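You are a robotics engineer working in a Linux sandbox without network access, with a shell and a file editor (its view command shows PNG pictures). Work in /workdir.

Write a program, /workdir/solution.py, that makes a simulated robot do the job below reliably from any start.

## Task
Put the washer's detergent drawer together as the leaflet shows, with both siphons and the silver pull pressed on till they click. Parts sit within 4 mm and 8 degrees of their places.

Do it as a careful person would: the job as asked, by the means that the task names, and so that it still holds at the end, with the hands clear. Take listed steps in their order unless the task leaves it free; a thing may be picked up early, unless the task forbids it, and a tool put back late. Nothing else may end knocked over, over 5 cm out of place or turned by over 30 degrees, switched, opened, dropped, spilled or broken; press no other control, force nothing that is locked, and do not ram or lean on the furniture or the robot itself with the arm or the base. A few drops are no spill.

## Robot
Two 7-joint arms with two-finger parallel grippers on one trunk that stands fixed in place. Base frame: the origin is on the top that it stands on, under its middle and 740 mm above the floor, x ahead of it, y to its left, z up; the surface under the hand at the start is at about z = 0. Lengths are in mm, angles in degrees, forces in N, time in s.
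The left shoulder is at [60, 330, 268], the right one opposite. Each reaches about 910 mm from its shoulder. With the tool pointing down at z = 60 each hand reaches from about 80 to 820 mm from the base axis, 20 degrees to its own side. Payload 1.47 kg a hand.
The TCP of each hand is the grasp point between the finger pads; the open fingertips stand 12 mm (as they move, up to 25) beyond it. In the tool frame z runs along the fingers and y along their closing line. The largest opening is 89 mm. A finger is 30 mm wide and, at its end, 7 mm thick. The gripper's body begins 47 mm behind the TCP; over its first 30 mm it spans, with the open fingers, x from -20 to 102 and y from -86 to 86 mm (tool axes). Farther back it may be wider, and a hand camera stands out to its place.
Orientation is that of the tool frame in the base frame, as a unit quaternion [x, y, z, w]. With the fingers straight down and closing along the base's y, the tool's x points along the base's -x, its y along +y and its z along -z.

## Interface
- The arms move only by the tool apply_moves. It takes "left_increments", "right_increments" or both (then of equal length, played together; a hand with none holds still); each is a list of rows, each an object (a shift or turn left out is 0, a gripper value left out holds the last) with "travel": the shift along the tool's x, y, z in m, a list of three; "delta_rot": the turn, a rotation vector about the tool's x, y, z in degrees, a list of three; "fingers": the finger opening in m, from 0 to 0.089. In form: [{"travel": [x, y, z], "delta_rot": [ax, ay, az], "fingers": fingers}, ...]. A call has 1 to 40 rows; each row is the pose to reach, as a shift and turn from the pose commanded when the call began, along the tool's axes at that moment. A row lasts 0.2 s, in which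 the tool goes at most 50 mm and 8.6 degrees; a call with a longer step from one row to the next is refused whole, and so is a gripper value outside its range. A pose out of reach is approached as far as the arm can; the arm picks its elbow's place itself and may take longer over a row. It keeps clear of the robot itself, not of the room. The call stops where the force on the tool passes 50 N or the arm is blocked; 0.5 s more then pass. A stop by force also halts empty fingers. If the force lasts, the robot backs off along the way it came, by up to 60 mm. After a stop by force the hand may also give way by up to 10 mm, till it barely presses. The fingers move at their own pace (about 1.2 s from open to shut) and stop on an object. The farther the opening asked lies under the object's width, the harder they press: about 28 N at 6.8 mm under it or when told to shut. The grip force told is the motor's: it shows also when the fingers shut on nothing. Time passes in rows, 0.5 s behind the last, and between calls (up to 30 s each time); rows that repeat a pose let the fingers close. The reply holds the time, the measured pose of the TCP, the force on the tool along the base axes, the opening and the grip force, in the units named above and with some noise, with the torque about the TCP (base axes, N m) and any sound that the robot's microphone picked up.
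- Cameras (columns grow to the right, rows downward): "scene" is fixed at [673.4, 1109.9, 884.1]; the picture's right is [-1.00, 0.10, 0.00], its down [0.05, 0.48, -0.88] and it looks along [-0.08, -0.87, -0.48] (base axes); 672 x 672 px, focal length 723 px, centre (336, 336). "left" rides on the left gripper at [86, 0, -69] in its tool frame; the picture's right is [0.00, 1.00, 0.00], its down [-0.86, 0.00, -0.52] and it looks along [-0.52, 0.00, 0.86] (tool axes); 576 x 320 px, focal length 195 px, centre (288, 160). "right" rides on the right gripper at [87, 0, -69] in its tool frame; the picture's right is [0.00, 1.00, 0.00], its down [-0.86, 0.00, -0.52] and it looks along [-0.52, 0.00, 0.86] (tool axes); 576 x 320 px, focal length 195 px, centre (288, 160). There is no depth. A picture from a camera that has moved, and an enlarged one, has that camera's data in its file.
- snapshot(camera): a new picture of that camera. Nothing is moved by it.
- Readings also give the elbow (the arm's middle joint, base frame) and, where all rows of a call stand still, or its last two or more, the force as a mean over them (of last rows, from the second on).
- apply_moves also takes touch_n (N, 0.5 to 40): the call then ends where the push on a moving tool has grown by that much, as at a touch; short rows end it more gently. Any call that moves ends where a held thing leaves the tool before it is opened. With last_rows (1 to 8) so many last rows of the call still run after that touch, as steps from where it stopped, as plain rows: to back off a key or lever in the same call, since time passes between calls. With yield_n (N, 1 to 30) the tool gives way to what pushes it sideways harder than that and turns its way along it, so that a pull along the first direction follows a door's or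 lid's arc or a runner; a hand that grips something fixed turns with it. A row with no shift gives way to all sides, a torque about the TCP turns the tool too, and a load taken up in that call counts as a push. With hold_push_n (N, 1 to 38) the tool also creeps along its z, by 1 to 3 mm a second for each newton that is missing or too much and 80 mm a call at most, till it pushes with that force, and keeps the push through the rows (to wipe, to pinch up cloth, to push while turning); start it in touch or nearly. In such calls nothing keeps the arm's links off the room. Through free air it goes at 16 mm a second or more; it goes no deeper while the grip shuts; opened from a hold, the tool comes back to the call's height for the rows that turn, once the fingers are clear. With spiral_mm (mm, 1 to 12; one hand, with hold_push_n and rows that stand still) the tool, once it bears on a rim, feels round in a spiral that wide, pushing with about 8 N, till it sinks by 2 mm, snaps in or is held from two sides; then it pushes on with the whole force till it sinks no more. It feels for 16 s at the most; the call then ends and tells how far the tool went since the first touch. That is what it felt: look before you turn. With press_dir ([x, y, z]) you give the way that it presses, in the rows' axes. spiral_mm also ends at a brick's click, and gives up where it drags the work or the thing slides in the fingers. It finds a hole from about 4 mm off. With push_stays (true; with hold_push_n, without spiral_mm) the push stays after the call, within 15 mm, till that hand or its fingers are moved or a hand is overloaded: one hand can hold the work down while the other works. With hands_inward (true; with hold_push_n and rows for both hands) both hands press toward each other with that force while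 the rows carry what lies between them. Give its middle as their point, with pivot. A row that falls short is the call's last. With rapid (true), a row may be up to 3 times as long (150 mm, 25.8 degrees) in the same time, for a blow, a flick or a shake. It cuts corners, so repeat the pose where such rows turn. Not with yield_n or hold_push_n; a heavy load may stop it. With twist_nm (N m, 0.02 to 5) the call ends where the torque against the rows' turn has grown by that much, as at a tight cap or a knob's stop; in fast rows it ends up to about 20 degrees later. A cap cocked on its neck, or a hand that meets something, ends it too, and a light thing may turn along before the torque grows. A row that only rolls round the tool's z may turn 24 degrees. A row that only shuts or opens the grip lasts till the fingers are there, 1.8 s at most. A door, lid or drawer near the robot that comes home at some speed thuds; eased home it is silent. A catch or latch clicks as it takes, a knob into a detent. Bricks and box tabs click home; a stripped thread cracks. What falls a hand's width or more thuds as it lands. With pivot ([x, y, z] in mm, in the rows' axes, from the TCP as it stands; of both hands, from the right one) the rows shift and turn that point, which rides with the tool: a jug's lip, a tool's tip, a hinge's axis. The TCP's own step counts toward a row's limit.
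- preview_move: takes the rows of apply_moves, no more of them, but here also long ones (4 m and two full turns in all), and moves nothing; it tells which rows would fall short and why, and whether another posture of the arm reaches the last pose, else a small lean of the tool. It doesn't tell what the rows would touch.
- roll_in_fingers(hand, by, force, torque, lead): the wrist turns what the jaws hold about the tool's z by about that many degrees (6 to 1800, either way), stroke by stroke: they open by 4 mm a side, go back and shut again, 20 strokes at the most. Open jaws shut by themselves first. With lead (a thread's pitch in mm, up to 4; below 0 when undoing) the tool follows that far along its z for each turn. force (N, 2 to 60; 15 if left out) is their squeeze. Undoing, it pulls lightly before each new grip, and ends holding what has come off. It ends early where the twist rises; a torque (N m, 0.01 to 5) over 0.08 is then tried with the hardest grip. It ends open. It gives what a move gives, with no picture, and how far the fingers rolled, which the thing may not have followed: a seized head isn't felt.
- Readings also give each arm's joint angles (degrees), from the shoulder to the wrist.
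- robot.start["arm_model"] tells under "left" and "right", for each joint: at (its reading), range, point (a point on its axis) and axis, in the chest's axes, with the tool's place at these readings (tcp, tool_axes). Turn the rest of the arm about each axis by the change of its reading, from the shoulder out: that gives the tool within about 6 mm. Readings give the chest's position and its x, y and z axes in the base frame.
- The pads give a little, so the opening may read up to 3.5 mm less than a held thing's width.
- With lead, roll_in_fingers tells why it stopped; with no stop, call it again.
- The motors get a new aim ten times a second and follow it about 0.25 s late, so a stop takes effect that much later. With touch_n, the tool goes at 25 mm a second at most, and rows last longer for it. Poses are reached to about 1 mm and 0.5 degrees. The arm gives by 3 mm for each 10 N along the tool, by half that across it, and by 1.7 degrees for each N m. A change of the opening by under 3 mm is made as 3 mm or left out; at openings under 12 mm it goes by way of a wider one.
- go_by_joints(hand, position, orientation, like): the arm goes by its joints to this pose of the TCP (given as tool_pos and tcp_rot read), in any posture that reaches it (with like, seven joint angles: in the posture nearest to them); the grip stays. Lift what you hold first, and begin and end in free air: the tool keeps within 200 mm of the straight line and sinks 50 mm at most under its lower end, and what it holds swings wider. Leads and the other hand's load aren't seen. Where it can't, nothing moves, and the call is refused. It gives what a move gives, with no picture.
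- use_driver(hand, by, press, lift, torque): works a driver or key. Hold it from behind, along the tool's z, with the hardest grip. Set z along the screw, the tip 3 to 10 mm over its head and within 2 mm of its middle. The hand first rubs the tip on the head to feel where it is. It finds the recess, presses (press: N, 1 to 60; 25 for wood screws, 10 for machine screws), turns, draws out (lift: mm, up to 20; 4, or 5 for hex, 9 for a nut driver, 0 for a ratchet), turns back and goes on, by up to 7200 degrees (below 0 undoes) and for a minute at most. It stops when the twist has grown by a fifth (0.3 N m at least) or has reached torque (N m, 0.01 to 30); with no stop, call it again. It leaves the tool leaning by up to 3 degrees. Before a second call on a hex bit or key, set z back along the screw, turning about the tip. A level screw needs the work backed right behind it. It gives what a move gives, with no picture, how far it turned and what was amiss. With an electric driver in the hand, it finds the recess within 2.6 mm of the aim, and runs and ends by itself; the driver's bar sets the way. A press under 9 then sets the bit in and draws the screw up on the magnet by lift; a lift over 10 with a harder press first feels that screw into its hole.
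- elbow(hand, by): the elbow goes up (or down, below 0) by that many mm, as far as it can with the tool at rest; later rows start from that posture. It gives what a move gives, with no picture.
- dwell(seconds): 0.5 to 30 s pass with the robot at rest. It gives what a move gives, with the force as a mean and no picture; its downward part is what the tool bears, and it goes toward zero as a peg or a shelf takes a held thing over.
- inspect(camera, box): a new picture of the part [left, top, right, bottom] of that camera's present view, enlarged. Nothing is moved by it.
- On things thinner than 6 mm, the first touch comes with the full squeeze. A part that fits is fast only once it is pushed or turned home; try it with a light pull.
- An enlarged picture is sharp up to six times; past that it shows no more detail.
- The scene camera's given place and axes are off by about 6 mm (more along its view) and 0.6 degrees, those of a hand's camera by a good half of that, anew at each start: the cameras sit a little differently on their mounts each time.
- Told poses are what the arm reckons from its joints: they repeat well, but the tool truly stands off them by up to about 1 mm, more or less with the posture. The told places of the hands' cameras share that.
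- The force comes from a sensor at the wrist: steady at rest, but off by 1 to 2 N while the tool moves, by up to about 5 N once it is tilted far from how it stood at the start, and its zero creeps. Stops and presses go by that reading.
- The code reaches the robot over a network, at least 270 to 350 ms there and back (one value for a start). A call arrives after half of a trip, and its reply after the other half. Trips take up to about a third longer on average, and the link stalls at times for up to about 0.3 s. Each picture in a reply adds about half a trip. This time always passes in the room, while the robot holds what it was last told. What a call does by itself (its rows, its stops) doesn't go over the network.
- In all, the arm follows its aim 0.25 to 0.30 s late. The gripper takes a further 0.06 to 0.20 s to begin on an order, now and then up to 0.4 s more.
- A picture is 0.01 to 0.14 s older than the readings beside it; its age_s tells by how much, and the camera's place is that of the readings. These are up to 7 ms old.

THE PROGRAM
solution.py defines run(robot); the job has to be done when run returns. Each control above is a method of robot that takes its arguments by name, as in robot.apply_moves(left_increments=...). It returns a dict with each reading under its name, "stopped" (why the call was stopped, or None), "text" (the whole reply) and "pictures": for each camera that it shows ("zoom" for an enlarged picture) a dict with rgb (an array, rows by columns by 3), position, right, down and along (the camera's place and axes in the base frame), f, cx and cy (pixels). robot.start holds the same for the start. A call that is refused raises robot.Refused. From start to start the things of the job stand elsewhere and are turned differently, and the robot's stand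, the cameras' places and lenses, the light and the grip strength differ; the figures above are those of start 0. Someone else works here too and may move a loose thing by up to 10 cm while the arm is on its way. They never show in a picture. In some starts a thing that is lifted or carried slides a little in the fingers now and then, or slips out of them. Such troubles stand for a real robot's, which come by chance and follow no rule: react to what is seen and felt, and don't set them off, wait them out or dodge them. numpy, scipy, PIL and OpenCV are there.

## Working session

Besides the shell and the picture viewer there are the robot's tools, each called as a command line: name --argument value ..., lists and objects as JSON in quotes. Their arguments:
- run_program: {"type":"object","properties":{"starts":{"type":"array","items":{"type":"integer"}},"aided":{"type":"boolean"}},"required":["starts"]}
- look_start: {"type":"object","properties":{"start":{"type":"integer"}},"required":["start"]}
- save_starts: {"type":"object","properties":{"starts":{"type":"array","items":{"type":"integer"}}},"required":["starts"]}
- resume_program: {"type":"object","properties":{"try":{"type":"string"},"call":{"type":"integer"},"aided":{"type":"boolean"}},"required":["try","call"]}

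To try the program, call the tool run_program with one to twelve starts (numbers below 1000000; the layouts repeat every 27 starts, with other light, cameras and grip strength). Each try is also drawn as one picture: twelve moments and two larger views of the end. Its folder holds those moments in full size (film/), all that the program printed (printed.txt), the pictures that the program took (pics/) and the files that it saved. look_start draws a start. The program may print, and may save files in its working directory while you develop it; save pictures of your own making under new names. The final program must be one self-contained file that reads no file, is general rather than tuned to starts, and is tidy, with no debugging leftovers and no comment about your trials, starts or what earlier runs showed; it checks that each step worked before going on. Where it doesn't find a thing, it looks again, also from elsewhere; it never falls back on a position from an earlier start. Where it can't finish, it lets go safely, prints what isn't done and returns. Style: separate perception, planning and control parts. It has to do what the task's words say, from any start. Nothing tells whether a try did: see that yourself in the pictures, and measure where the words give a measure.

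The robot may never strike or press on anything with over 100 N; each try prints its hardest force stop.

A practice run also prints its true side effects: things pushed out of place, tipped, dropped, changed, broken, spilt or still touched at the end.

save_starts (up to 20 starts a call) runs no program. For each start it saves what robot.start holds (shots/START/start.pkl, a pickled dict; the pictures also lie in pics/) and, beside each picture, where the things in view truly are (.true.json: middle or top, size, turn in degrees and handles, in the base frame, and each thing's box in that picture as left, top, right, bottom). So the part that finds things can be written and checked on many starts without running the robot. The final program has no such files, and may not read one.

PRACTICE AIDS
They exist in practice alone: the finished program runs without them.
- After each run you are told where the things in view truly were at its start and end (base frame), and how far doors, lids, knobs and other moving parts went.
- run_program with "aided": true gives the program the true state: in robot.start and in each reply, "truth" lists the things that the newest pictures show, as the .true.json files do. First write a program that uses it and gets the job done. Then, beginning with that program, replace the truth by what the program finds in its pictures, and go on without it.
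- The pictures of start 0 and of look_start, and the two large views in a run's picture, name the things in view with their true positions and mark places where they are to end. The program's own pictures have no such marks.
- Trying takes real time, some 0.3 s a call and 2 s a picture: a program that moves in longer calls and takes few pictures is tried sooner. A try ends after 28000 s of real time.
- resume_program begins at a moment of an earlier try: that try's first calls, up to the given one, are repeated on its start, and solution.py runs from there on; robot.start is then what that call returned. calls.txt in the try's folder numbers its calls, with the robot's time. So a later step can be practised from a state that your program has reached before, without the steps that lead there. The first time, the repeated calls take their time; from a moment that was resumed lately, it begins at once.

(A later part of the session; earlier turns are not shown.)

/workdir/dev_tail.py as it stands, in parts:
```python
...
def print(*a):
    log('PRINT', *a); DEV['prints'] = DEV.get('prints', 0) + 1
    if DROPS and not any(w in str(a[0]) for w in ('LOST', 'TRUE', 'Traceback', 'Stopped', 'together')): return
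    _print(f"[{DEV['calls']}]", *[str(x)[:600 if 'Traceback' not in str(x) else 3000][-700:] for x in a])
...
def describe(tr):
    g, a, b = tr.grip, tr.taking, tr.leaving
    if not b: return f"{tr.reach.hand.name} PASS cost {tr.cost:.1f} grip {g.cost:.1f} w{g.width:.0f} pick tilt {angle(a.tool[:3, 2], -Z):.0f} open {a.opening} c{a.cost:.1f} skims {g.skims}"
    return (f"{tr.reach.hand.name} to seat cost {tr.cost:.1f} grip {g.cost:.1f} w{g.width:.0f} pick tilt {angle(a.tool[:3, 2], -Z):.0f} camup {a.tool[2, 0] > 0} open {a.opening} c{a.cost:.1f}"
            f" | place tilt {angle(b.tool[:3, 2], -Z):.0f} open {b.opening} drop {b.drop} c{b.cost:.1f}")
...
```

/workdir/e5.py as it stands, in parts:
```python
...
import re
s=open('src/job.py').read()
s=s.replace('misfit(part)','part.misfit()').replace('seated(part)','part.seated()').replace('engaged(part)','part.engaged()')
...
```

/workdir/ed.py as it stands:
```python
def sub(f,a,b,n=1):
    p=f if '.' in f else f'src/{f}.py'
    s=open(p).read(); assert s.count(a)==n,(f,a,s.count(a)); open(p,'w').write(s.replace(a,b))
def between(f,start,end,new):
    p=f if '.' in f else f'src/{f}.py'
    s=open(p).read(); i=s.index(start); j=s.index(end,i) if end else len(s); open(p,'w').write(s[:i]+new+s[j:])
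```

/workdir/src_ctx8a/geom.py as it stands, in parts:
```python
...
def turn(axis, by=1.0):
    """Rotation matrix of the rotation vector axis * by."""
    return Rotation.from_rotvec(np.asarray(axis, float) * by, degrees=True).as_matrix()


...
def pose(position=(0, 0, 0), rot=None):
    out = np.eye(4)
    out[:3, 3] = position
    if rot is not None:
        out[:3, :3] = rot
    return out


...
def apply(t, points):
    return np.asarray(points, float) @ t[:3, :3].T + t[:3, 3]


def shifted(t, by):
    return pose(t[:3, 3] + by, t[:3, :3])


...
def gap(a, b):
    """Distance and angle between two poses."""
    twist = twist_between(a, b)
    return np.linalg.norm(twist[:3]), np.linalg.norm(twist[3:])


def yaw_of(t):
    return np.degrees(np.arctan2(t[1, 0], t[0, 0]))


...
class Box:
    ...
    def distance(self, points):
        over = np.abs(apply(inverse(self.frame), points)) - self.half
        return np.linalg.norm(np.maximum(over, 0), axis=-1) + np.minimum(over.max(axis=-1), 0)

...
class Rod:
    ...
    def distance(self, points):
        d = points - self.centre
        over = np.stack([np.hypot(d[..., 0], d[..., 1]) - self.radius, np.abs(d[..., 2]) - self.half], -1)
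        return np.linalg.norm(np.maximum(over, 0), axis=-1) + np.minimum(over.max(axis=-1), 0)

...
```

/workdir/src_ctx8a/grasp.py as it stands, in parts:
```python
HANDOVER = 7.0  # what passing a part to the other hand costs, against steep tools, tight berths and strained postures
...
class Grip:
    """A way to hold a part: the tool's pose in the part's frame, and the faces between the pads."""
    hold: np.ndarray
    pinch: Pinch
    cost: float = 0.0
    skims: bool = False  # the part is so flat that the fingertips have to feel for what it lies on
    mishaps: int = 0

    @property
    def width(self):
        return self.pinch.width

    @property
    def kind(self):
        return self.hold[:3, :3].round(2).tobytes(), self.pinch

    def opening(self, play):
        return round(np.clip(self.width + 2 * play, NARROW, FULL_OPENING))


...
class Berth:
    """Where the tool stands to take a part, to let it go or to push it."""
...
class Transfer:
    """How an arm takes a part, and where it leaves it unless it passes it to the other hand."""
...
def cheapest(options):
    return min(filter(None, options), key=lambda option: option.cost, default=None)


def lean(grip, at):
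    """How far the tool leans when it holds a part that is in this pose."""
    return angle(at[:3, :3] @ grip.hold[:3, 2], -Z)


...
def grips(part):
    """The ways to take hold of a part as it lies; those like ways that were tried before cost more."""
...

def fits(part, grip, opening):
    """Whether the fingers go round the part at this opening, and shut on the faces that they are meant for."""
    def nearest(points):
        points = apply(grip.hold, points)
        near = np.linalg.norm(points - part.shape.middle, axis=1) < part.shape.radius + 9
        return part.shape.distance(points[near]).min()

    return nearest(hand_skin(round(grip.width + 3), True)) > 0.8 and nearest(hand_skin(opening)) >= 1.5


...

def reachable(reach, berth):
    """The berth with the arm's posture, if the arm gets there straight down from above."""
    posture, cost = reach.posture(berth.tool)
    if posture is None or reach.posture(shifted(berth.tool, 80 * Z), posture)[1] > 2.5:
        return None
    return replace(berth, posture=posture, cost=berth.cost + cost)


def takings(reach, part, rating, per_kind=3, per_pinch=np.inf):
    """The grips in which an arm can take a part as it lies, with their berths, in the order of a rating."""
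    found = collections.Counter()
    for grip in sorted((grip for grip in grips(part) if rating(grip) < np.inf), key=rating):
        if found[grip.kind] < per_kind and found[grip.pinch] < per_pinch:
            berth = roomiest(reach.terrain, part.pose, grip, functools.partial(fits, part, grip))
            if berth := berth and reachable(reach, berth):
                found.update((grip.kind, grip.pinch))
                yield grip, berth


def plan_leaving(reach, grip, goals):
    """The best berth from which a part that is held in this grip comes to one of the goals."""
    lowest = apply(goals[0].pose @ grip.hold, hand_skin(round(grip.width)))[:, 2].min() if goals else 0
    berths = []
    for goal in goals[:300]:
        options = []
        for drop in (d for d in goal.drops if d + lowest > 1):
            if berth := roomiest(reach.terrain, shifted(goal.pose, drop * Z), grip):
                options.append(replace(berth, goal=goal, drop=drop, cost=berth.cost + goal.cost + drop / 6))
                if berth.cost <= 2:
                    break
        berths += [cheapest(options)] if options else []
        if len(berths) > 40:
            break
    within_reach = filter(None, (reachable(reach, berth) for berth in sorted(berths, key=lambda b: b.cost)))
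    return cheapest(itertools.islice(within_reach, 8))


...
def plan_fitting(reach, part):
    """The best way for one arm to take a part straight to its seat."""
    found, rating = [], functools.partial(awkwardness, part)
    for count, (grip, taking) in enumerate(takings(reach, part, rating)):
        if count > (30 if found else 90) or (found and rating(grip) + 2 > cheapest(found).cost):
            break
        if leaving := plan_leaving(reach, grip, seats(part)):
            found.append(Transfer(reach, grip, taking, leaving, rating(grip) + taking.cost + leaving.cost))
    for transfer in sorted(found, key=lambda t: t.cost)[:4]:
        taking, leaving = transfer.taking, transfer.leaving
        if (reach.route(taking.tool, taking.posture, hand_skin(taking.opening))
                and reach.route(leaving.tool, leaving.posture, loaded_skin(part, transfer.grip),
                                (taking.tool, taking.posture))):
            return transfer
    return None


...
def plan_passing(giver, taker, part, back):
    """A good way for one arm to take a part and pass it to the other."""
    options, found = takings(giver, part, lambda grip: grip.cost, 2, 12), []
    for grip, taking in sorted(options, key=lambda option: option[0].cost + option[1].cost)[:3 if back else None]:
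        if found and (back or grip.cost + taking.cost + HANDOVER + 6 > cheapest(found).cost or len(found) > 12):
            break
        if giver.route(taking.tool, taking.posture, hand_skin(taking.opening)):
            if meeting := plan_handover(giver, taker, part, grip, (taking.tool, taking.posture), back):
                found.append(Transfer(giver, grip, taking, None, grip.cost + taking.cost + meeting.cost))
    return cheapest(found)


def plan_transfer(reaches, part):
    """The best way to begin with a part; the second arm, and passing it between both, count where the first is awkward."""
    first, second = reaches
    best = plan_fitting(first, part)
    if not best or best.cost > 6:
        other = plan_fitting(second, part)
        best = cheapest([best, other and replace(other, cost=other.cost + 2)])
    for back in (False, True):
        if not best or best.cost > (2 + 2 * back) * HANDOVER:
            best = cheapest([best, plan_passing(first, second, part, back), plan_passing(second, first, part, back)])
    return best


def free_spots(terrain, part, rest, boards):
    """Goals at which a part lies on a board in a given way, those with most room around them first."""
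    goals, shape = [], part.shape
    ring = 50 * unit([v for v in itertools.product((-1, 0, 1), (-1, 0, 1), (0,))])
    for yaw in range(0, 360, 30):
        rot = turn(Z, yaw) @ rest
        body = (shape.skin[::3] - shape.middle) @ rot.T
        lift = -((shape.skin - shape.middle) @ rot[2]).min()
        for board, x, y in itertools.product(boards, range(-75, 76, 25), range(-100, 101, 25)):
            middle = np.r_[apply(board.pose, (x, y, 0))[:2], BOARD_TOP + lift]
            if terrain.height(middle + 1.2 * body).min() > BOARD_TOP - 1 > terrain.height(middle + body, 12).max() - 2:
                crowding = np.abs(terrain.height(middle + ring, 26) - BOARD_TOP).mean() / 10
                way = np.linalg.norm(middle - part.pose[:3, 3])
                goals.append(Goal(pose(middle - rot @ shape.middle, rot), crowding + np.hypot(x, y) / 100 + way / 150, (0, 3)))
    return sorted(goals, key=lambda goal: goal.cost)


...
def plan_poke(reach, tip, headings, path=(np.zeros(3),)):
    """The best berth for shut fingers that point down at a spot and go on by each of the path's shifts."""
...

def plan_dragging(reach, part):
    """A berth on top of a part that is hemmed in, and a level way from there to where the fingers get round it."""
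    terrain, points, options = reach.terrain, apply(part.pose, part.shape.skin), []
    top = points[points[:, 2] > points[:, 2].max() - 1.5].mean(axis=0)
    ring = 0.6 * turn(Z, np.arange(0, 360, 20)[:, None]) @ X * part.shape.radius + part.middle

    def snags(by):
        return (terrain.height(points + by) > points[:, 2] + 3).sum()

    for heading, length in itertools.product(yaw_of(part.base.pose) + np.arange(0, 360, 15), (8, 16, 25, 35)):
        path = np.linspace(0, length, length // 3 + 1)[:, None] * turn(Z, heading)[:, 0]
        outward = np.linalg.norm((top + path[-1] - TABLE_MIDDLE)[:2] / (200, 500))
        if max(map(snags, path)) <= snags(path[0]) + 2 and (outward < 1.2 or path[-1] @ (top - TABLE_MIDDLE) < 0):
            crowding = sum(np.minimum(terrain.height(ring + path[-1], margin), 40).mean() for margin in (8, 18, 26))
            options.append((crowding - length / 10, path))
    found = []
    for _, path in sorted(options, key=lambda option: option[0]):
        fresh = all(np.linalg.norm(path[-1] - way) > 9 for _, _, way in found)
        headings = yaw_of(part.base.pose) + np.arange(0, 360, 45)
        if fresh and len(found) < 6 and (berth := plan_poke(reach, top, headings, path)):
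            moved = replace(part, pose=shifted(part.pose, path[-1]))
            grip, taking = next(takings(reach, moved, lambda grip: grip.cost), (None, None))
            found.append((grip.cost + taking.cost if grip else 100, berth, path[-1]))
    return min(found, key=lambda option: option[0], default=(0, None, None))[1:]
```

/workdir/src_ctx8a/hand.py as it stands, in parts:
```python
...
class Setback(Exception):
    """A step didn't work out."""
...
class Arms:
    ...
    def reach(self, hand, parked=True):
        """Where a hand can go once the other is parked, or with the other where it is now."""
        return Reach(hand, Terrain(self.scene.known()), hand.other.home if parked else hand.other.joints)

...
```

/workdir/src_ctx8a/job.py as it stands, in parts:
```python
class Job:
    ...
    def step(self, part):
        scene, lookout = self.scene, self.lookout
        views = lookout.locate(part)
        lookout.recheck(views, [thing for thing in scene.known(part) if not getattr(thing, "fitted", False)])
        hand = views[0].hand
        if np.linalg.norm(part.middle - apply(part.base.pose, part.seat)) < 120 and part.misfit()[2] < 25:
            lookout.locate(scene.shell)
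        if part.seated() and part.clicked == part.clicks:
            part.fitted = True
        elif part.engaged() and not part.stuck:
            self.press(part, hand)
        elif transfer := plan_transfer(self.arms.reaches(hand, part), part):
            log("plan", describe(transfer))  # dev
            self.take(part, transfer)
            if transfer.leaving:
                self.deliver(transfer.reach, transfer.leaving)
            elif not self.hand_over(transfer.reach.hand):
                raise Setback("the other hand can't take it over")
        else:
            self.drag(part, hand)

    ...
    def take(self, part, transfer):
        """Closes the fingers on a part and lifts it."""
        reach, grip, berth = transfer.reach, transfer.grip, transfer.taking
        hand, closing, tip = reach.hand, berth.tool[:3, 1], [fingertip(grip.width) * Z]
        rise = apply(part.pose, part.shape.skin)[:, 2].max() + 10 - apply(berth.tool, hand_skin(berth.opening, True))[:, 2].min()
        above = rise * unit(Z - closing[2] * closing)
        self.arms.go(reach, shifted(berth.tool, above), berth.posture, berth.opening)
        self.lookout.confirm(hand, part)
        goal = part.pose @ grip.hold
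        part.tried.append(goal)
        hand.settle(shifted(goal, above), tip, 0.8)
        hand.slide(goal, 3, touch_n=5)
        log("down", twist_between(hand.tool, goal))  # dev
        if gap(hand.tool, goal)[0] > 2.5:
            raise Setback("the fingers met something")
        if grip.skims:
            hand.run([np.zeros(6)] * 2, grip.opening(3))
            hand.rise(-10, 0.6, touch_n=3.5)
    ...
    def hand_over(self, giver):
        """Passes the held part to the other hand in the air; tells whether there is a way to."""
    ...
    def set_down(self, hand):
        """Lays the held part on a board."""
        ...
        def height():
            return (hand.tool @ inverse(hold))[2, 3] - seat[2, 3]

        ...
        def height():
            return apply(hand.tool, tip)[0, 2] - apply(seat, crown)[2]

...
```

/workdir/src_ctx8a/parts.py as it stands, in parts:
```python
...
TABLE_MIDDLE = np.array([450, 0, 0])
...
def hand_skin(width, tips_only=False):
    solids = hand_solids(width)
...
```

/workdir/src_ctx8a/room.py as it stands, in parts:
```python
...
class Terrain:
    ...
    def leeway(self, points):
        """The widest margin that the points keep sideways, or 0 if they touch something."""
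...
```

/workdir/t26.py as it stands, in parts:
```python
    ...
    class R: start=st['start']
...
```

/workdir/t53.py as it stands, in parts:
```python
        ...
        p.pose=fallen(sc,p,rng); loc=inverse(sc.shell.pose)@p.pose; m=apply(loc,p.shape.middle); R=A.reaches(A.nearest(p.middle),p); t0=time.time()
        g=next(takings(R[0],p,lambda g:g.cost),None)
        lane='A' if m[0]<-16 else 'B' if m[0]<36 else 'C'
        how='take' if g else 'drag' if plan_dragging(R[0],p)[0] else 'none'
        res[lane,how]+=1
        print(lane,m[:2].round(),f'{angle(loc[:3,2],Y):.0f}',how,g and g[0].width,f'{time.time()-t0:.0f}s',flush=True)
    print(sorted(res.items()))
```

```bash
cd /workdir && cat > /tmp/e.py <<'EOF'
exec(open('ed.py').read())
sub('src/grasp.py','''    skims: bool = False  # the part is so flat that the fingertips have to feel for what it lies on
    mishaps: int = 0
''','''    skims: bool = False  # the part is so flat that the fingertips have to feel for what it lies on
    plays: tuple = (8, 5, 3)  # how far each finger may stand off the part before it closes
    skew: np.ndarray = field(default_factory=pose)  # how the closing fingers turn the part, in its own frame
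    mishaps: int = 0
''')
between('src/grasp.py','def fits(','def reachable','''def fishing_grips(part):
    """Grips for a part that is hemmed in: with hardly any play, or askew so that the closing fingers turn it square."""
    found = []
    for grip, by in itertools.product(grips(part), (0, -8, 8, -16, 16, -24, 24)):
        if not by or lean(grip, part.pose) < 10:
            skew = pose(grip.pinch.spot, turn(part.pose[2, :3], by)) @ pose(-np.array(grip.pinch.spot))
            found.append(replace(grip, cost=grip.cost + abs(by) / 8, plays=(8, 5, 3, 1.5), skew=skew))
    return found


def fits(part, grip, opening):
    """Whether the fingers go round the part at this opening, and shut on the faces that they are meant for."""
    def nearest(hold, points):
        points = apply(hold, points)
        near = np.linalg.norm(points - part.shape.middle, axis=1) < part.shape.radius + 9
        return part.shape.distance(points[near]).min(initial=9)

    return (nearest(grip.hold, hand_skin(round(grip.width + 3), True)) > 0.8
            and nearest(grip.skew @ grip.hold, hand_skin(opening)) >= min(grip.plays) / 2)


def roomiest(terrain, at, grip, suits=lambda opening: True):
    """The berth at a part's pose with the opening that leaves the fingers most room, or None if there is no room."""
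    options, tool = [], at @ grip.hold
    if not (spare := terrain.leeway(apply(tool, hand_skin(round(grip.width), True)))):
        return None
    for play in grip.plays:
        opening = grip.opening(play)
        room = min(play, spare, terrain.leeway(apply(tool, hand_skin(opening))))
        if room and suits(opening):
            options.append(Berth(tool, opening, 6 / room))
            if room == play:
                break
    return cheapest(options)


''')
between('src/grasp.py','def takings(','def plan_leaving','''def takings(reach, part, options, rating=lambda grip: grip.cost, per_kind=3, per_pinch=np.inf):
    """Those of the grips in which an arm can take a part as it lies, with their berths, in the order of a rating."""
    found = collections.Counter()
    for grip in sorted((grip for grip in options if rating(grip) < np.inf), key=rating):
        if found[grip.kind] < per_kind and found[grip.pinch] < per_pinch:
            berth = roomiest(reach.terrain, part.pose @ grip.skew, grip, functools.partial(fits, part, grip))
            if berth := berth and reachable(reach, berth):
                found.update((grip.kind, grip.pinch))
                yield grip, berth


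''')
sub('src/grasp.py','enumerate(takings(reach, part, rating))','enumerate(takings(reach, part, grips(part), rating))')
sub('src/grasp.py','takings(giver, part, lambda grip: grip.cost, 2, 12)','takings(giver, part, grips(part), per_kind=2, per_pinch=12)')
between('src/grasp.py','def plan_transfer(','def free_spots','''def plan_fishing(reach, part):
    """The best way for an arm to get hold of a part at all, whatever it can do with it then."""
    options = itertools.islice(takings(reach, part, fishing_grips(part), per_kind=1), 20)
    return cheapest(Transfer(reach, grip, taking, None, grip.cost + taking.cost) for grip, taking in options)


def plan_transfer(reaches, part):
    """The best way to begin with a part; the second arm, and passing it between both, count where the first is awkward."""
    first, second = reaches
    best = plan_fitting(first, part)
    if not best or best.cost > 6:
        other = plan_fitting(second, part)
        best = cheapest([best, other and replace(other, cost=other.cost + 2)])
    for back in (False, True):
        if not best or best.cost > (2 + 2 * back) * HANDOVER:
            best = cheapest([best, plan_passing(first, second, part, back), plan_passing(second, first, part, back)])
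    return best or plan_fishing(first, part) or plan_fishing(second, part)


''')
between('src/grasp.py','def plan_dragging(',None,'''def free_ways(terrain, part):
    """Level paths along which a part can be drawn, those that lead to most room first."""
    points, options = apply(part.pose, part.shape.skin), []
    ring = 0.6 * turn(Z, np.arange(0, 360, 20)[:, None]) @ X * part.shape.radius + part.middle

    def snags(by):
        return (terrain.height(points + by) > points[:, 2] + 3).sum()

    for heading, length in itertools.product(yaw_of(part.base.pose) + np.arange(0, 360, 15), (8, 16, 25, 35)):
        path = np.linspace(0, length, length // 3 + 1)[:, None] * turn(Z, heading)[:, 0]
        outward = np.linalg.norm((part.middle + path[-1] - TABLE_MIDDLE)[:2] / (200, 500))
        if max(map(snags, path)) <= snags(path[0]) + 2 and (outward < 1.2 or path[-1] @ (part.middle - TABLE_MIDDLE) < 0):
            crowding = sum(np.minimum(terrain.height(ring + path[-1], margin), 40).mean() for margin in (8, 18, 26))
            options.append((crowding - length / 10, path))
    return [path for _, path in sorted(options, key=lambda option: option[0])]


def plan_dragging(reach, part):
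    """A berth on top of a part that is hemmed in, and a level way from there to where the fingers get round it."""
    points, found = apply(part.pose, part.shape.skin), []
    ridge = points[points[:, 2] > points[:, 2].max() - 4]
    along = np.linalg.svd(ridge - ridge.mean(axis=0), full_matrices=False)[2][0]
    spots = [ridge.mean(axis=0) + k * part.shape.radius * along for k in (0, -0.4, 0.4)]
    headings = yaw_of(part.base.pose) + np.arange(0, 360, 45)
    for path in free_ways(reach.terrain, part):
        if len(found) < 6 and all(np.linalg.norm(path[-1] - way) > 7 for _, _, way in found):
            if berth := next(filter(None, (plan_poke(reach, spot, headings, path) for spot in spots)), None):
                taking = plan_fishing(reach, replace(part, pose=shifted(part.pose, path[-1])))
                found.append((taking.cost if taking else 100, berth, path[-1]))
    return min(found, key=lambda option: option[0], default=(0, None, None))[1:]
''')
sub('src/job.py','''            elif not self.hand_over(transfer.reach.hand):
                raise Setback("the other hand can't take it over")
''','''            elif not self.hand_over(transfer.reach.hand):
                self.set_down(transfer.reach.hand)
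''')
sub('src/job.py','''        goal = part.pose @ grip.hold
        part.tried''','''        goal = part.pose @ grip.skew @ grip.hold
        part.tried''')
sub('t53.py','''        g=next(takings(R[0],p,lambda g:g.cost),None)
''','''        g=next(takings(R[0],p,grips(p)),None)
''')
sub('t53.py','''        how='take' if g else 'drag' if plan_dragging(R[0],p)[0] else 'none'
''','''        how='take' if g else ''
        for _ in range(3) if not g else ():
            if tr:=plan_fishing(R[0],p): how+='fish'; g=tr.grip,; print('   ',describe(tr),round(gap(tr.grip.skew,np.eye(4))[1])); break
            b,way=plan_dragging(R[0],p)
            if not b: how+='none'; break
            how+='d'; p.pose=shifted(p.pose,way)
''')
sub('t53.py',"        print(lane,m[:2].round()","        if how!='take': print(lane,m[:2].round()")
EOF
python /tmp/e.py; export OMP_NUM_THREADS=1 OPENBLAS_NUM_THREADS=1; timeout 570 python t53.py 1 40 > /tmp/b1.txt 2>&1 & timeout 570 python t53.py 2 40 > /tmp/b2.txt 2>&1; wait; cat /tmp/b1.txt /tmp/b2.txt | cut -c1-320
```

```text
B [-1. -6.] 4 none None 1s
    left PASS cost 13.1 grip 7.9 w48 pick tilt 3 open 54 c5.2 skims False 8
C [ 60. -81.] 11 dfish 48 5s
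A [-69.   3.] 7 none None 1s
    left PASS cost 11.8 grip 8.3 w48 pick tilt 3 open 64 c3.5 skims False 16
C [ 57. -31.] 164 fish 48 1s
    right PASS cost 3.4 grip 0.6 w21 pick tilt 4 open 27 c2.8 skims False 0
A [-49.  92.] 115 dfish 21.200000000000003 5s
    left PASS cost 12.0 grip 7.3 w48 pick tilt 3 open 64 c4.7 skims False 8
C [ 69. -79.] 170 dfish 48 5s
    left PASS cost 16.4 grip 7.9 w48 pick tilt 3 open 54 c8.6 skims False 8
B [ 13. -41.] 15 dfish 48 6s
    left PASS cost 13.5 grip 8.3 w48 pick tilt 3 open 64 c5.2 skims False 16
B [  7. -29.] 25 fish 48 1s
    left PASS cost 14.3 grip 9.3 w48 pick tilt 3 open 54 c5.0 skims False 24
B [  7. -18.] 29 fish 48 1s
    left PASS cost 15.2 grip 6.9 w48 pick tilt 3 open 54 c8.3 skims False 0
B [  7. -84.] 176 dfish 48 5s
B [ 18. -84.] 171 none None 1s
    left PASS cost 16.4 grip 8.3 w48 pick tilt 3 open 64 c8.1 skims False 16
C [ 57. -86.] 19 dfish 48 5s
    left PASS cost 12.3 grip 8.9 w48 pick tilt 3 open 64 c3.5 skims False 16
C [55.  7.] 15 dfish 48 5s
[(('A', 'dfish'), 1), (('A', 'none'), 1), (('A', 'take'), 25), (('B', 'dfish'), 2), (('B', 'fish'), 2), (('B', 'none'), 2), (('C', 'dfish'), 4), (('C', 'fish'), 1), (('C', 'take'), 2)]
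    right PASS cost 7.7 grip 3.9 w26 pick tilt 5 open 32 c3.8 skims False 8
A [-54.  85.] 39 dfish 26 7s
    right PASS cost 9.6 grip 4.9 w26 pick tilt 3 open 29 c4.7 skims False 16
A [-45.  74.] 177 fish 26 1s
B [ 1. -5.] 4 none None 1s
    right PASS cost 8.9 grip 4.1 w26 pick tilt 3 open 29 c4.8 skims False 0
A [-46.   5.] 138 fish 26 1s
    left PASS cost 14.9 grip 9.5 w48 pick tilt 3 open 58 c5.4 skims False 8
C [ 60. -81.] 11 dfish 48 6s
    right PASS cost 15.4 grip 8.5 w48 pick tilt 3 open 51 c6.9 skims False 0
A [-66.   4.] 7 fish 48 1s
    right PASS cost 13.7 grip 7.0 w26 pick tilt 3 open 29 c6.7 skims False 8
A [-60.  -2.] 166 fish 26 1s
    right PASS cost 7.7 grip 2.8 w26 pick tilt 3 open 29 c4.9 skims False 0
A [-57.  87.] 89 dfish 26 4s
    right PASS cost 5.8 grip 2.9 w26 pick tilt 5 open 42 c2.9 skims False 0
A [-45.  98.] 96 dfish 26 4s
    right PASS cost 10.7 grip 3.9 w26 pick tilt 5 open 32 c6.8 skims False 8
A [-55.  84.] 12 fish 26 1s
    left PASS cost 13.8 grip 8.5 w48 pick tilt 3 open 54 c5.3 skims False 0
B [  7. -84.] 176 ddfish 48 9s
B [ 16. -84.] 171 ddd None 4s
    right PASS cost 9.9 grip 5.9 w26 pick tilt 4 open 32 c4.0 skims False 8
A [-48.  -5.] 70 fish 26 1s
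    left PASS cost 19.7 grip 11.1 w48 pick tilt 3 open 58 c8.6 skims False 16
B [  6. -57.] 14 fish 48 1s
    left PASS cost 12.0 grip 8.5 w48 pick tilt 3 open 64 c3.5 skims False 0
C [58. 16.] 4 dfish 48 6s
    left PASS cost 13.1 grip 9.5 w48 pick tilt 3 open 64 c3.6 skims False 8
C [66. 17.] 7 dfish 48 5s
    right PASS cost 7.6 grip 1.0 w26 pick tilt 3 open 29 c6.6 skims False 0
A [-36.  82.] 10 dfish 26 6s
[(('A', 'dfish'), 4), (('A', 'fish'), 6), (('A', 'take'), 22), (('B', 'ddd'), 1), (('B', 'ddfish'), 1), (('B', 'fish'), 1), (('B', 'none'), 1), (('C', 'dfish'), 3), (('C', 'take'), 1)]
```

```bash
cd /workdir && ls && wc -l src/*.py && cat build.py && cat ed.py && cat show.sh seg.sh
```

```text
base.py
build.py
cadfit.py
cal13.pkl
cal8.pkl
cal8b.pkl
cal9.pkl
collect_tail.py
dev.py
dev_tail.py
e1.py
e2.py
e3.py
e4.py
e5.py
e6.py
e7.py
e8.py
ed.py
mkset.py
mont.py
o1.txt
o2.txt
odd.sh
off.py
pics
poses13_0.pkl
poses13_17.pkl
poses13_2.pkl
poses13_20.pkl
runs
seg.sh
sets
shots
show.sh
solution.py
src
src_ctx3
src_ctx4
src_ctx5
src_ctx6
src_ctx7a
src_ctx8a
start0
t1.py
t10.py
t11.py
t12.py
t13.py
t14.py
t15.py
t16.py
t17.py
t18.py
t19.py
t2.py
t20.py
t21.py
t22.py
t23.py
t24.py
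t24b.py
t25.py
t26.py
t27.py
t28.py
t29.py
t3.py
t30.py
t31.py
t32.py
t33.py
t34.py
t35.py
t36.py
t37.py
t38.py
t39.py
t4.py
t40.py
t41.py
t42.py
t43.py
t44.py
t45.py
t46.py
t47.py
t48.py
t49.py
t5.py
t50.py
t51.py
t52.py
t53.py
t6.py
t7.py
t8.py
t9.py
tab.py
tr.py
v1.py
v2.py
   208 src/geom.py
   391 src/grasp.py
   202 src/hand.py
   317 src/job.py
    88 src/kin.py
   215 src/look.py
   259 src/parts.py
   158 src/room.py
    98 src/scene.py
   478 src/vision.py
  2414 total
"""build.py final | dev [stop_at] [state.pkl]"""
import os,sys,base64,re,zlib
src=''.join(open(f'/workdir/src/{f}.py').read() for f in 'geom parts vision scene kin room grasp hand look job'.split())
if sys.argv[1]=='final':
    src=''.join(l for l in src.splitlines(True) if not l.rstrip().endswith('# dev')).replace(' as e:',':')
else:
    stop=sys.argv[2] if len(sys.argv)>2 and sys.argv[2]!='-' else ''
    res=base64.b64encode(zlib.compress(open(sys.argv[3],'rb').read())).decode() if len(sys.argv)>3 else ''
    src+=open('/workdir/dev_tail.py').read().replace("pickle.loads(__import__('base64').b64decode(RESUME))","pickle.loads(__import__('zlib').decompress(__import__('base64').b64decode(RESUME)))")+f'STOP_AT={stop!r}\nRESUME={res!r}\nDROPS={os.environ.get("DROPS","")!r}\nSEED={os.environ.get("SEED",0)}\n'
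    if os.environ.get('DROPS'): src=src.replace('for _ in range(20):','for _ in range(11):').replace('        for _ in range(3):\n            for part in parts','        for _ in range(1):\n            for part in parts')
compile(src,'solution.py','exec'); open('/workdir/solution.py','w').write(src); print(len(src.splitlines()),'lines')
def sub(f,a,b,n=1):
    p=f if '.' in f else f'src/{f}.py'
    s=open(p).read(); assert s.count(a)==n,(f,a,s.count(a)); open(p,'w').write(s.replace(a,b))
def between(f,start,end,new):
    p=f if '.' in f else f'src/{f}.py'
    s=open(p).read(); i=s.index(start); j=s.index(end,i) if end else len(s); open(p,'w').write(s[:i]+new+s[j:])
#!/bin/bash
# show.sh run [grep -v pattern] [width]
grep -vE "${2:-recheck}" runs/$1/log.txt | cut -c1-${3:-230}
#!/bin/bash
# seg.sh run from to name [n]
awk -F'[][ ]' -v a=$2 -v b=$3 '$2>=a && $2<=b' runs/$1/log.txt | grep -E "$4|plan|STOPPED|SHIFT|down|shut|held|skim|lead|\] in |touch|SOUND" | grep -vE "recheck|MOVED" | sed -E 's/ \[[0-9. -]+\] \|T/ |T/; s/ +/ /g' | cut -c1-${6:-150} | head -${5:-30}
```

```bash
cd /workdir && cat src/job.py
```

```text
class Job:
    """Fits the parts one after the other."""

    def __init__(self, robot):
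        self.scene = Scene()
        self.arms = Arms(robot, self.scene)
        self.lookout = Lookout(self.arms, self.scene)

    def prepare(self):
        self.arms.clear_the_way()
        self.lookout.survey()

    def fit_part(self, part):
        """Looks how things stand with a part and does what that calls for, till it is fitted."""
        for _ in range(20):
            if part.fitted:
                return
            try:
                if hand := self.arms.loaded():
                    self.carry_on(hand)
                else:
                    self.step(part)
            except Setback as setback:
                print(f"The {part.name}: {setback}.")
                self.back_off()
        if not part.fitted:
            raise Setback(f"the {part.name} won't go in")

    def step(self, part):
        scene, lookout = self.scene, self.lookout
        views = lookout.locate(part)
        lookout.recheck(views, [thing for thing in scene.known(part) if not getattr(thing, "fitted", False)])
        hand = views[0].hand
        if np.linalg.norm(part.middle - apply(part.base.pose, part.seat)) < 120 and part.misfit()[2] < 25:
            lookout.locate(scene.shell)
        if part.seated() and part.clicked == part.clicks:
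            part.fitted = True
        elif part.engaged() and not part.stuck:
            self.press(part, hand)
        elif transfer := plan_transfer(self.arms.reaches(hand, part), part):
            log("plan", describe(transfer))  # dev
            self.take(part, transfer)
            if transfer.leaving:
                self.deliver(transfer.reach, transfer.leaving)
            elif not self.hand_over(transfer.reach.hand):
                self.set_down(transfer.reach.hand)
        else:
            self.drag(part, hand)

    def carry_on(self, hand):
        """Brings what a hand holds to its seat, by way of the other hand if need be; failing that, sets it down."""
        part, mishaps = hand.part, hand.grip.mishaps
        if mishaps:
            for thing in dict.fromkeys((self.scene.shell, part.base)):
                self.lookout.locate(thing)
            self.lookout.held(hand)
        reach = self.arms.reach(hand)
        if mishaps < 3 and lean(hand.grip, np.eye(4)) < 70 and (berth := plan_leaving(reach, hand.grip, seats(part))):
            self.deliver(reach, berth)
        elif mishaps >= 3 or not self.hand_over(hand):
            self.set_down(hand)

    def back_off(self):
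        """Lifts the hands out from among the things; fingers that hold nothing are opened a little first."""
        for hand in self.arms.hands:
            if hand.part and not hand.pinches(hand.grip.width):
                hand.forget_load()
            if hand.part:
                hand.grip.mishaps += 1
            lowest = apply(hand.tool, hand.skin())[:, 2].min()
            if lowest < TRAVEL_HEIGHT:
                hand.rise(TRAVEL_HEIGHT + 5 - lowest, 8)

    def take(self, part, transfer):
        """Closes the fingers on a part and lifts it."""
        reach, grip, berth = transfer.reach, transfer.grip, transfer.taking
        hand, closing, tip = reach.hand, berth.tool[:3, 1], [fingertip(grip.width) * Z]
        rise = apply(part.pose, part.shape.skin)[:, 2].max() + 10 - apply(berth.tool, hand_skin(berth.opening, True))[:, 2].min()
        above = rise * unit(Z - closing[2] * closing)
        self.arms.go(reach, shifted(berth.tool, above), berth.posture, berth.opening)
        self.lookout.confirm(hand, part)
        goal = part.pose @ grip.skew @ grip.hold
        part.tried.append(goal)
        hand.settle(shifted(goal, above), tip, 0.8)
        hand.slide(goal, 3, touch_n=5)
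        log("down", twist_between(hand.tool, goal))  # dev
        if gap(hand.tool, goal)[0] > 2.5:
            raise Setback("the fingers met something")
        if grip.skims:
            hand.run([np.zeros(6)] * 2, grip.opening(3))
            hand.rise(-10, 0.6, touch_n=3.5)
            log("skim", twist_between(hand.tool, goal), hand.force)  # dev
        slack = apply(inverse(goal), hand.tool[:3, 3]) * (1, 0, 1)
        hand.set_fingers(0)
        log("shut", hand.width, hand.force)  # dev
        if not hand.pinches(grip.width):
            hand.set_fingers(berth.opening)
            raise Setback("the fingers missed it")
        hand.bear(part, replace(grip, hold=grip.hold @ pose(slack)))
        part.clicked = part.stuck = False
        if reason := hand.rise(45, 8):
            raise Setback(f"the lift was {reason}")
        self.lookout.held(hand)

    def hand_over(self, giver):
        """Passes the held part to the other hand in the air; tells whether there is a way to."""
        part, taker = giver.part, giver.other
        reaches = self.arms.reaches(giver, part)
        meeting = plan_handover(*reaches, part, giver.grip)
        if not meeting:
            return False
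        log("meeting", meeting.giving.tool[:3, 3], meeting.giving.tool[:3, 2], meeting.waiting.tool[:3, 2], meeting.grip.width, lean(meeting.grip, np.eye(4)), meeting.cost)  # dev
        self.arms.go(reaches[0], meeting.giving.tool, meeting.giving.posture)
        giver.bear(part, replace(giver.grip, hold=self.lookout.held(giver)))
        self.arms.go_beside(taker, meeting.waiting)
        try:
            self.receive(taker, part, meeting.grip)
        finally:
            empty, berth = (giver, meeting.giving) if taker.part else (taker, meeting.waiting)
            empty.set_fingers(berth.opening)
            empty.slide(empty.tool @ pose(-stand_off(part) * Z), 8)
        self.lookout.held(taker)
        return True

    def receive(self, taker, part, grip):
        """Closes the fingers on a part that the other hand holds out."""
        depth = fingertip(taker.width) - apply(inverse(grip.hold), part.shape.skin)[:, 2].min()
        before = grip.hold @ pose(-(depth + 8) * Z)
        if taker.slide(part.pose @ before, 5, touch_n=8):
            raise Setback("something is in the other hand's way")
        at = self.lookout.offered(taker, part)
        taker.run([twist_between(taker.tool, at @ before)] * 2)
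        taker.slide(at @ grip.hold, 3, touch_n=5)
        log("over", twist_between(taker.tool, at @ grip.hold), taker.force)  # dev
        if gap(taker.tool, at @ grip.hold)[0] > 2.5:
            raise Setback("the other hand's fingers met something")
        slack = apply(inverse(at @ grip.hold), taker.tool[:3, 3]) * (1, 0, 1)
        taker.set_fingers(0)
        log("shut", taker.width, taker.force)  # dev
        if not taker.pinches(grip.width):
            raise Setback("the other hand's fingers missed it")
        taker.other.forget_load()
        taker.bear(part, replace(grip, hold=grip.hold @ pose(slack)))

    def deliver(self, reach, berth):
        hand, part, snaps = reach.hand, reach.hand.part, reach.hand.snaps
        self.insert(reach, berth)
        part.clicked = part.clicks and hand.snaps > snaps
        if part.clicks:
            self.press(part, hand)
        elif not part.mark or len(part.tried) == 1:  # one that may have tumbled is examined anew
            self.check(part, hand)

    def let_go(self, hand, opening):
        hand.forget_load()
        hand.set_fingers(opening)
        hand.rise(45, 8)

    def set_down(self, hand):
        """Lays the held part on a board."""
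        part, reach = hand.part, self.arms.reach(hand)
        berth = plan_setting_down(reach, part, hand.grip, self.scene.boards)
        if not berth:
            raise Setback("there is no place for it")
        goal = berth.goal.pose
        self.arms.go_over(reach, goal @ hand.grip.hold, berth.posture)
        hold = self.lookout.held(hand)
        hand.settle(shifted(goal, 5 * Z) @ hold, apply(inverse(hold), [part.shape.middle]), 1.5)
        hand.slide(shifted(goal, -3 * Z) @ hold, 0.6, touch_n=2.5)
        log("set down", twist_between(hand.tool @ inverse(hold), goal), hand.force)  # dev
        self.let_go(hand, berth.opening)
        part.pose = goal

    def insert(self, reach, berth):
        """Lines a held part up over its seat by sight, lowers it in by touch and lets it go."""
        hand, part, base = reach.hand, reach.hand.part, reach.hand.part.base
        in_base = pose(part.seat, base.pose[:3, :3].T @ berth.goal.pose[:3, :3])
        foot = [(x, y, 0) for x, y in itertools.product(*zip(part.shape.low[:2], part.shape.high[:2]))]
        self.arms.go_over(reach, berth.goal.pose @ hand.grip.hold, berth.posture)
        for look in range(4):
            hold = self.lookout.held(hand)
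            if not self.lookout.follow(hand, base, apply(base.pose, part.seat) + 30 * Z):
                raise Setback(f"the {base.name} has moved")
            seat = base.pose @ in_base
            aim = base.pose @ shifted(in_base, (part.lead_in + 3) * Z + np.multiply(part.stand_off, look == 0)) @ hold
            miss = np.abs(apply(aim @ inverse(hold), foot) - apply(hand.tool @ inverse(hold), foot))[:, :2].max()
            hand.settle(aim, apply(inverse(hold), foot), 0.3 if look else 0.8)
            if look and miss < 1.5:
                break

        def height():
            return (hand.tool @ inverse(hold))[2, 3] - seat[2, 3]

        stopped = hand.rise(-9, 0.8, touch_n=3)
        log("lead", height(), bool(stopped), hand.force, twist_between(hand.tool @ inverse(hold), seat))  # dev
        if not stopped:
            stopped = hand.rise(berth.drop - 1 - height(), 1.2, touch_n=4)
            log("in", height(), bool(stopped), hand.force, twist_between(hand.tool @ inverse(hold), seat))  # dev
        entered = max(berth.drop + 3.5, part.guided)
        if height() > entered and part.clicks and hand.pinches(hand.grip.width):
            reply = hand.run([np.zeros(6)] * 2, hold_push_n=8, spiral_mm=3, press_dir=(-Z @ hand.tool[:3, :3]).tolist())
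            log("SPIRAL", height(), reply["stopped"], twist_between(hand.tool @ inverse(hold), seat))  # dev
        if height() > entered or not hand.pinches(hand.grip.width):
            raise Setback("it doesn't find its way in")
        self.let_go(hand, berth.opening)
        part.pose = shifted(seat, max(height() - 45 - berth.drop, 0) * Z)

    def press(self, part, hand):
        """Presses a part home with the shut fingertips, harder and harder till it clicks."""
        crown = part.crown or (0, 0, part.shape.high[2])
        seat = part.base.pose @ pose(part.seat, part.base.pose[:3, :3].T @ part.pose[:3, :3])
        way = apply(seat, crown) - apply(part.pose, crown)
        for reach in self.arms.reaches(hand, part):
            if berth := plan_poke(reach, apply(part.pose, crown), yaw_of(seat) + np.arange(0, 360, 45), (0 * Z, way[2] * Z)):
                break
        else:
            raise Setback("the fingers can't get at its top")
        hand, tip = reach.hand, [fingertip(0) * Z]
        self.arms.go(reach, shifted(berth.tool, 25 * Z), berth.posture, 0)
        at = self.lookout.glance(hand, part, (1, 1, 3, 1, 1, 1))
        if at is None:
            raise Setback("it isn't in its seat")
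        berth.tool[:3, 3] += apply(at, crown) - apply(part.pose, crown)
        hand.settle(shifted(berth.tool, 10 * Z), tip, 0.8)

        def height():
            return apply(hand.tool, tip)[0, 2] - apply(seat, crown)[2]

        snaps, rest = hand.snaps, hand.force
        hand.rise(-height() - 4, 1.2, touch_n=4)
        log("touch", height(), hand.force)  # dev
        limit = 42 if part.clicks and not part.clicked else 15
        for _ in range(16):
            missing = limit - (hand.force - rest)[2]
            if missing < 3 or hand.snaps > snaps or hand.rise(-min(2.5, missing / 5), 1.0):
                break
            log("press", height(), hand.force)  # dev
        part.clicked = part.clicks and (part.clicked or hand.snaps > snaps or (missing < 3 and height() < 2))
        part.stuck = not part.clicked if part.clicks else height() > 3.5
        hand.run([np.r_[0, 0, up, 0, 0, 0] for up in (4, 8, 14, 25, 40, 55)])
        part.pose = seat
        self.check(part, hand)

    def check(self, part, hand):
        """Notes the part as fitted if the pictures from where the hand is show it in its seat."""
        local = inverse(part.base.pose) @ part.pose
        if self.lookout.follow(hand, part.base, part.middle):
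            part.pose = part.base.pose @ local
            at = self.lookout.glance(hand, part, (0.7, 0.7, 4, 1.5, 1.5, 1))
            if at is not None:
                part.pose = at
                part.fitted = part.seated() and part.clicked == part.clicks
        log("CHECK", part.name, part.fitted, list(part.misfit()))  # dev

    def drag(self, part, hand):
        """Presses lightly on a part that can't be taken hold of, and draws it to where there is more room."""
        for reach in self.arms.reaches(hand, part):
            berth, way = plan_dragging(reach, part)
            if berth:
                hand = reach.hand
                self.arms.go(reach, shifted(berth.tool, 25 * Z), berth.posture, 0)
                self.lookout.confirm(hand, part)
                if not hand.rise(-30, 1.2, touch_n=3):
                    raise Setback("the fingers missed it")
                log("DRAG", way, twist_between(hand.tool, berth.tool), hand.force)  # dev
                hand.slide(shifted(hand.tool, way), 2, hold_push_n=5)
                log("dragged", twist_between(hand.tool, berth.tool), hand.force)  # dev
                hand.rise(50, 8)
                part.pose = shifted(part.pose, way)
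                return
        raise Setback("it can't be taken hold of")

    def inspect(self):
        """Looks at the drawer from several sides; a part that isn't seen in its seat no longer counts as fitted."""
        scene, shell = self.scene, self.scene.shell
        views = self.lookout.around(shell, 210, 4)
        if self.lookout.find(shell, views, shell.middle, 20) < 0.42:
            self.lookout.locate(shell)
            views = self.lookout.around(shell, 210, 4)
        for part in scene.parts:
            others = scene.known(part)
            part.pose = fit(part.shape, part.pose, views, (2, 2, 3, 2, 2, 2), (3, 2, 1.4, 1, 0.7, 0.5), others)
            part.fitted = part.fitted and support(part.shape, part.pose, views, others)[0] > 0.4 and part.seated()
            log("FINAL", part.name, part.fitted, support(part.shape, part.pose, views, others)[0], list(part.misfit()))  # dev

    def withdraw(self):
        """Sets down what is still held and takes the hands clear."""
        for hand in self.arms.hands:
            with contextlib.suppress(Setback):
                if hand.part:
                    self.set_down(hand)
            if hand.part:
                hand.rise(-apply(hand.tool, hand.skin())[:, 2].min(), 4, touch_n=3)
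                self.let_go(hand, hand.width + 10)
            with contextlib.suppress(Setback):
                self.back_off()
                self.arms.park(hand)


def run(robot):
    job = Job(robot)
    parts = job.scene.parts
    try:
        job.prepare()
        for _ in range(3):
            for part in parts:
                job.fit_part(part)
            job.inspect()
            if all(part.fitted for part in parts):
                break
    except (Setback, robot.Refused) as trouble:
        print(f"Stopped: {trouble}.")
    job.withdraw()
    missing = [part.name for part in parts if not part.fitted]
    print(f"Not fitted: {', '.join(missing)}." if missing else "The drawer is put together.")
```

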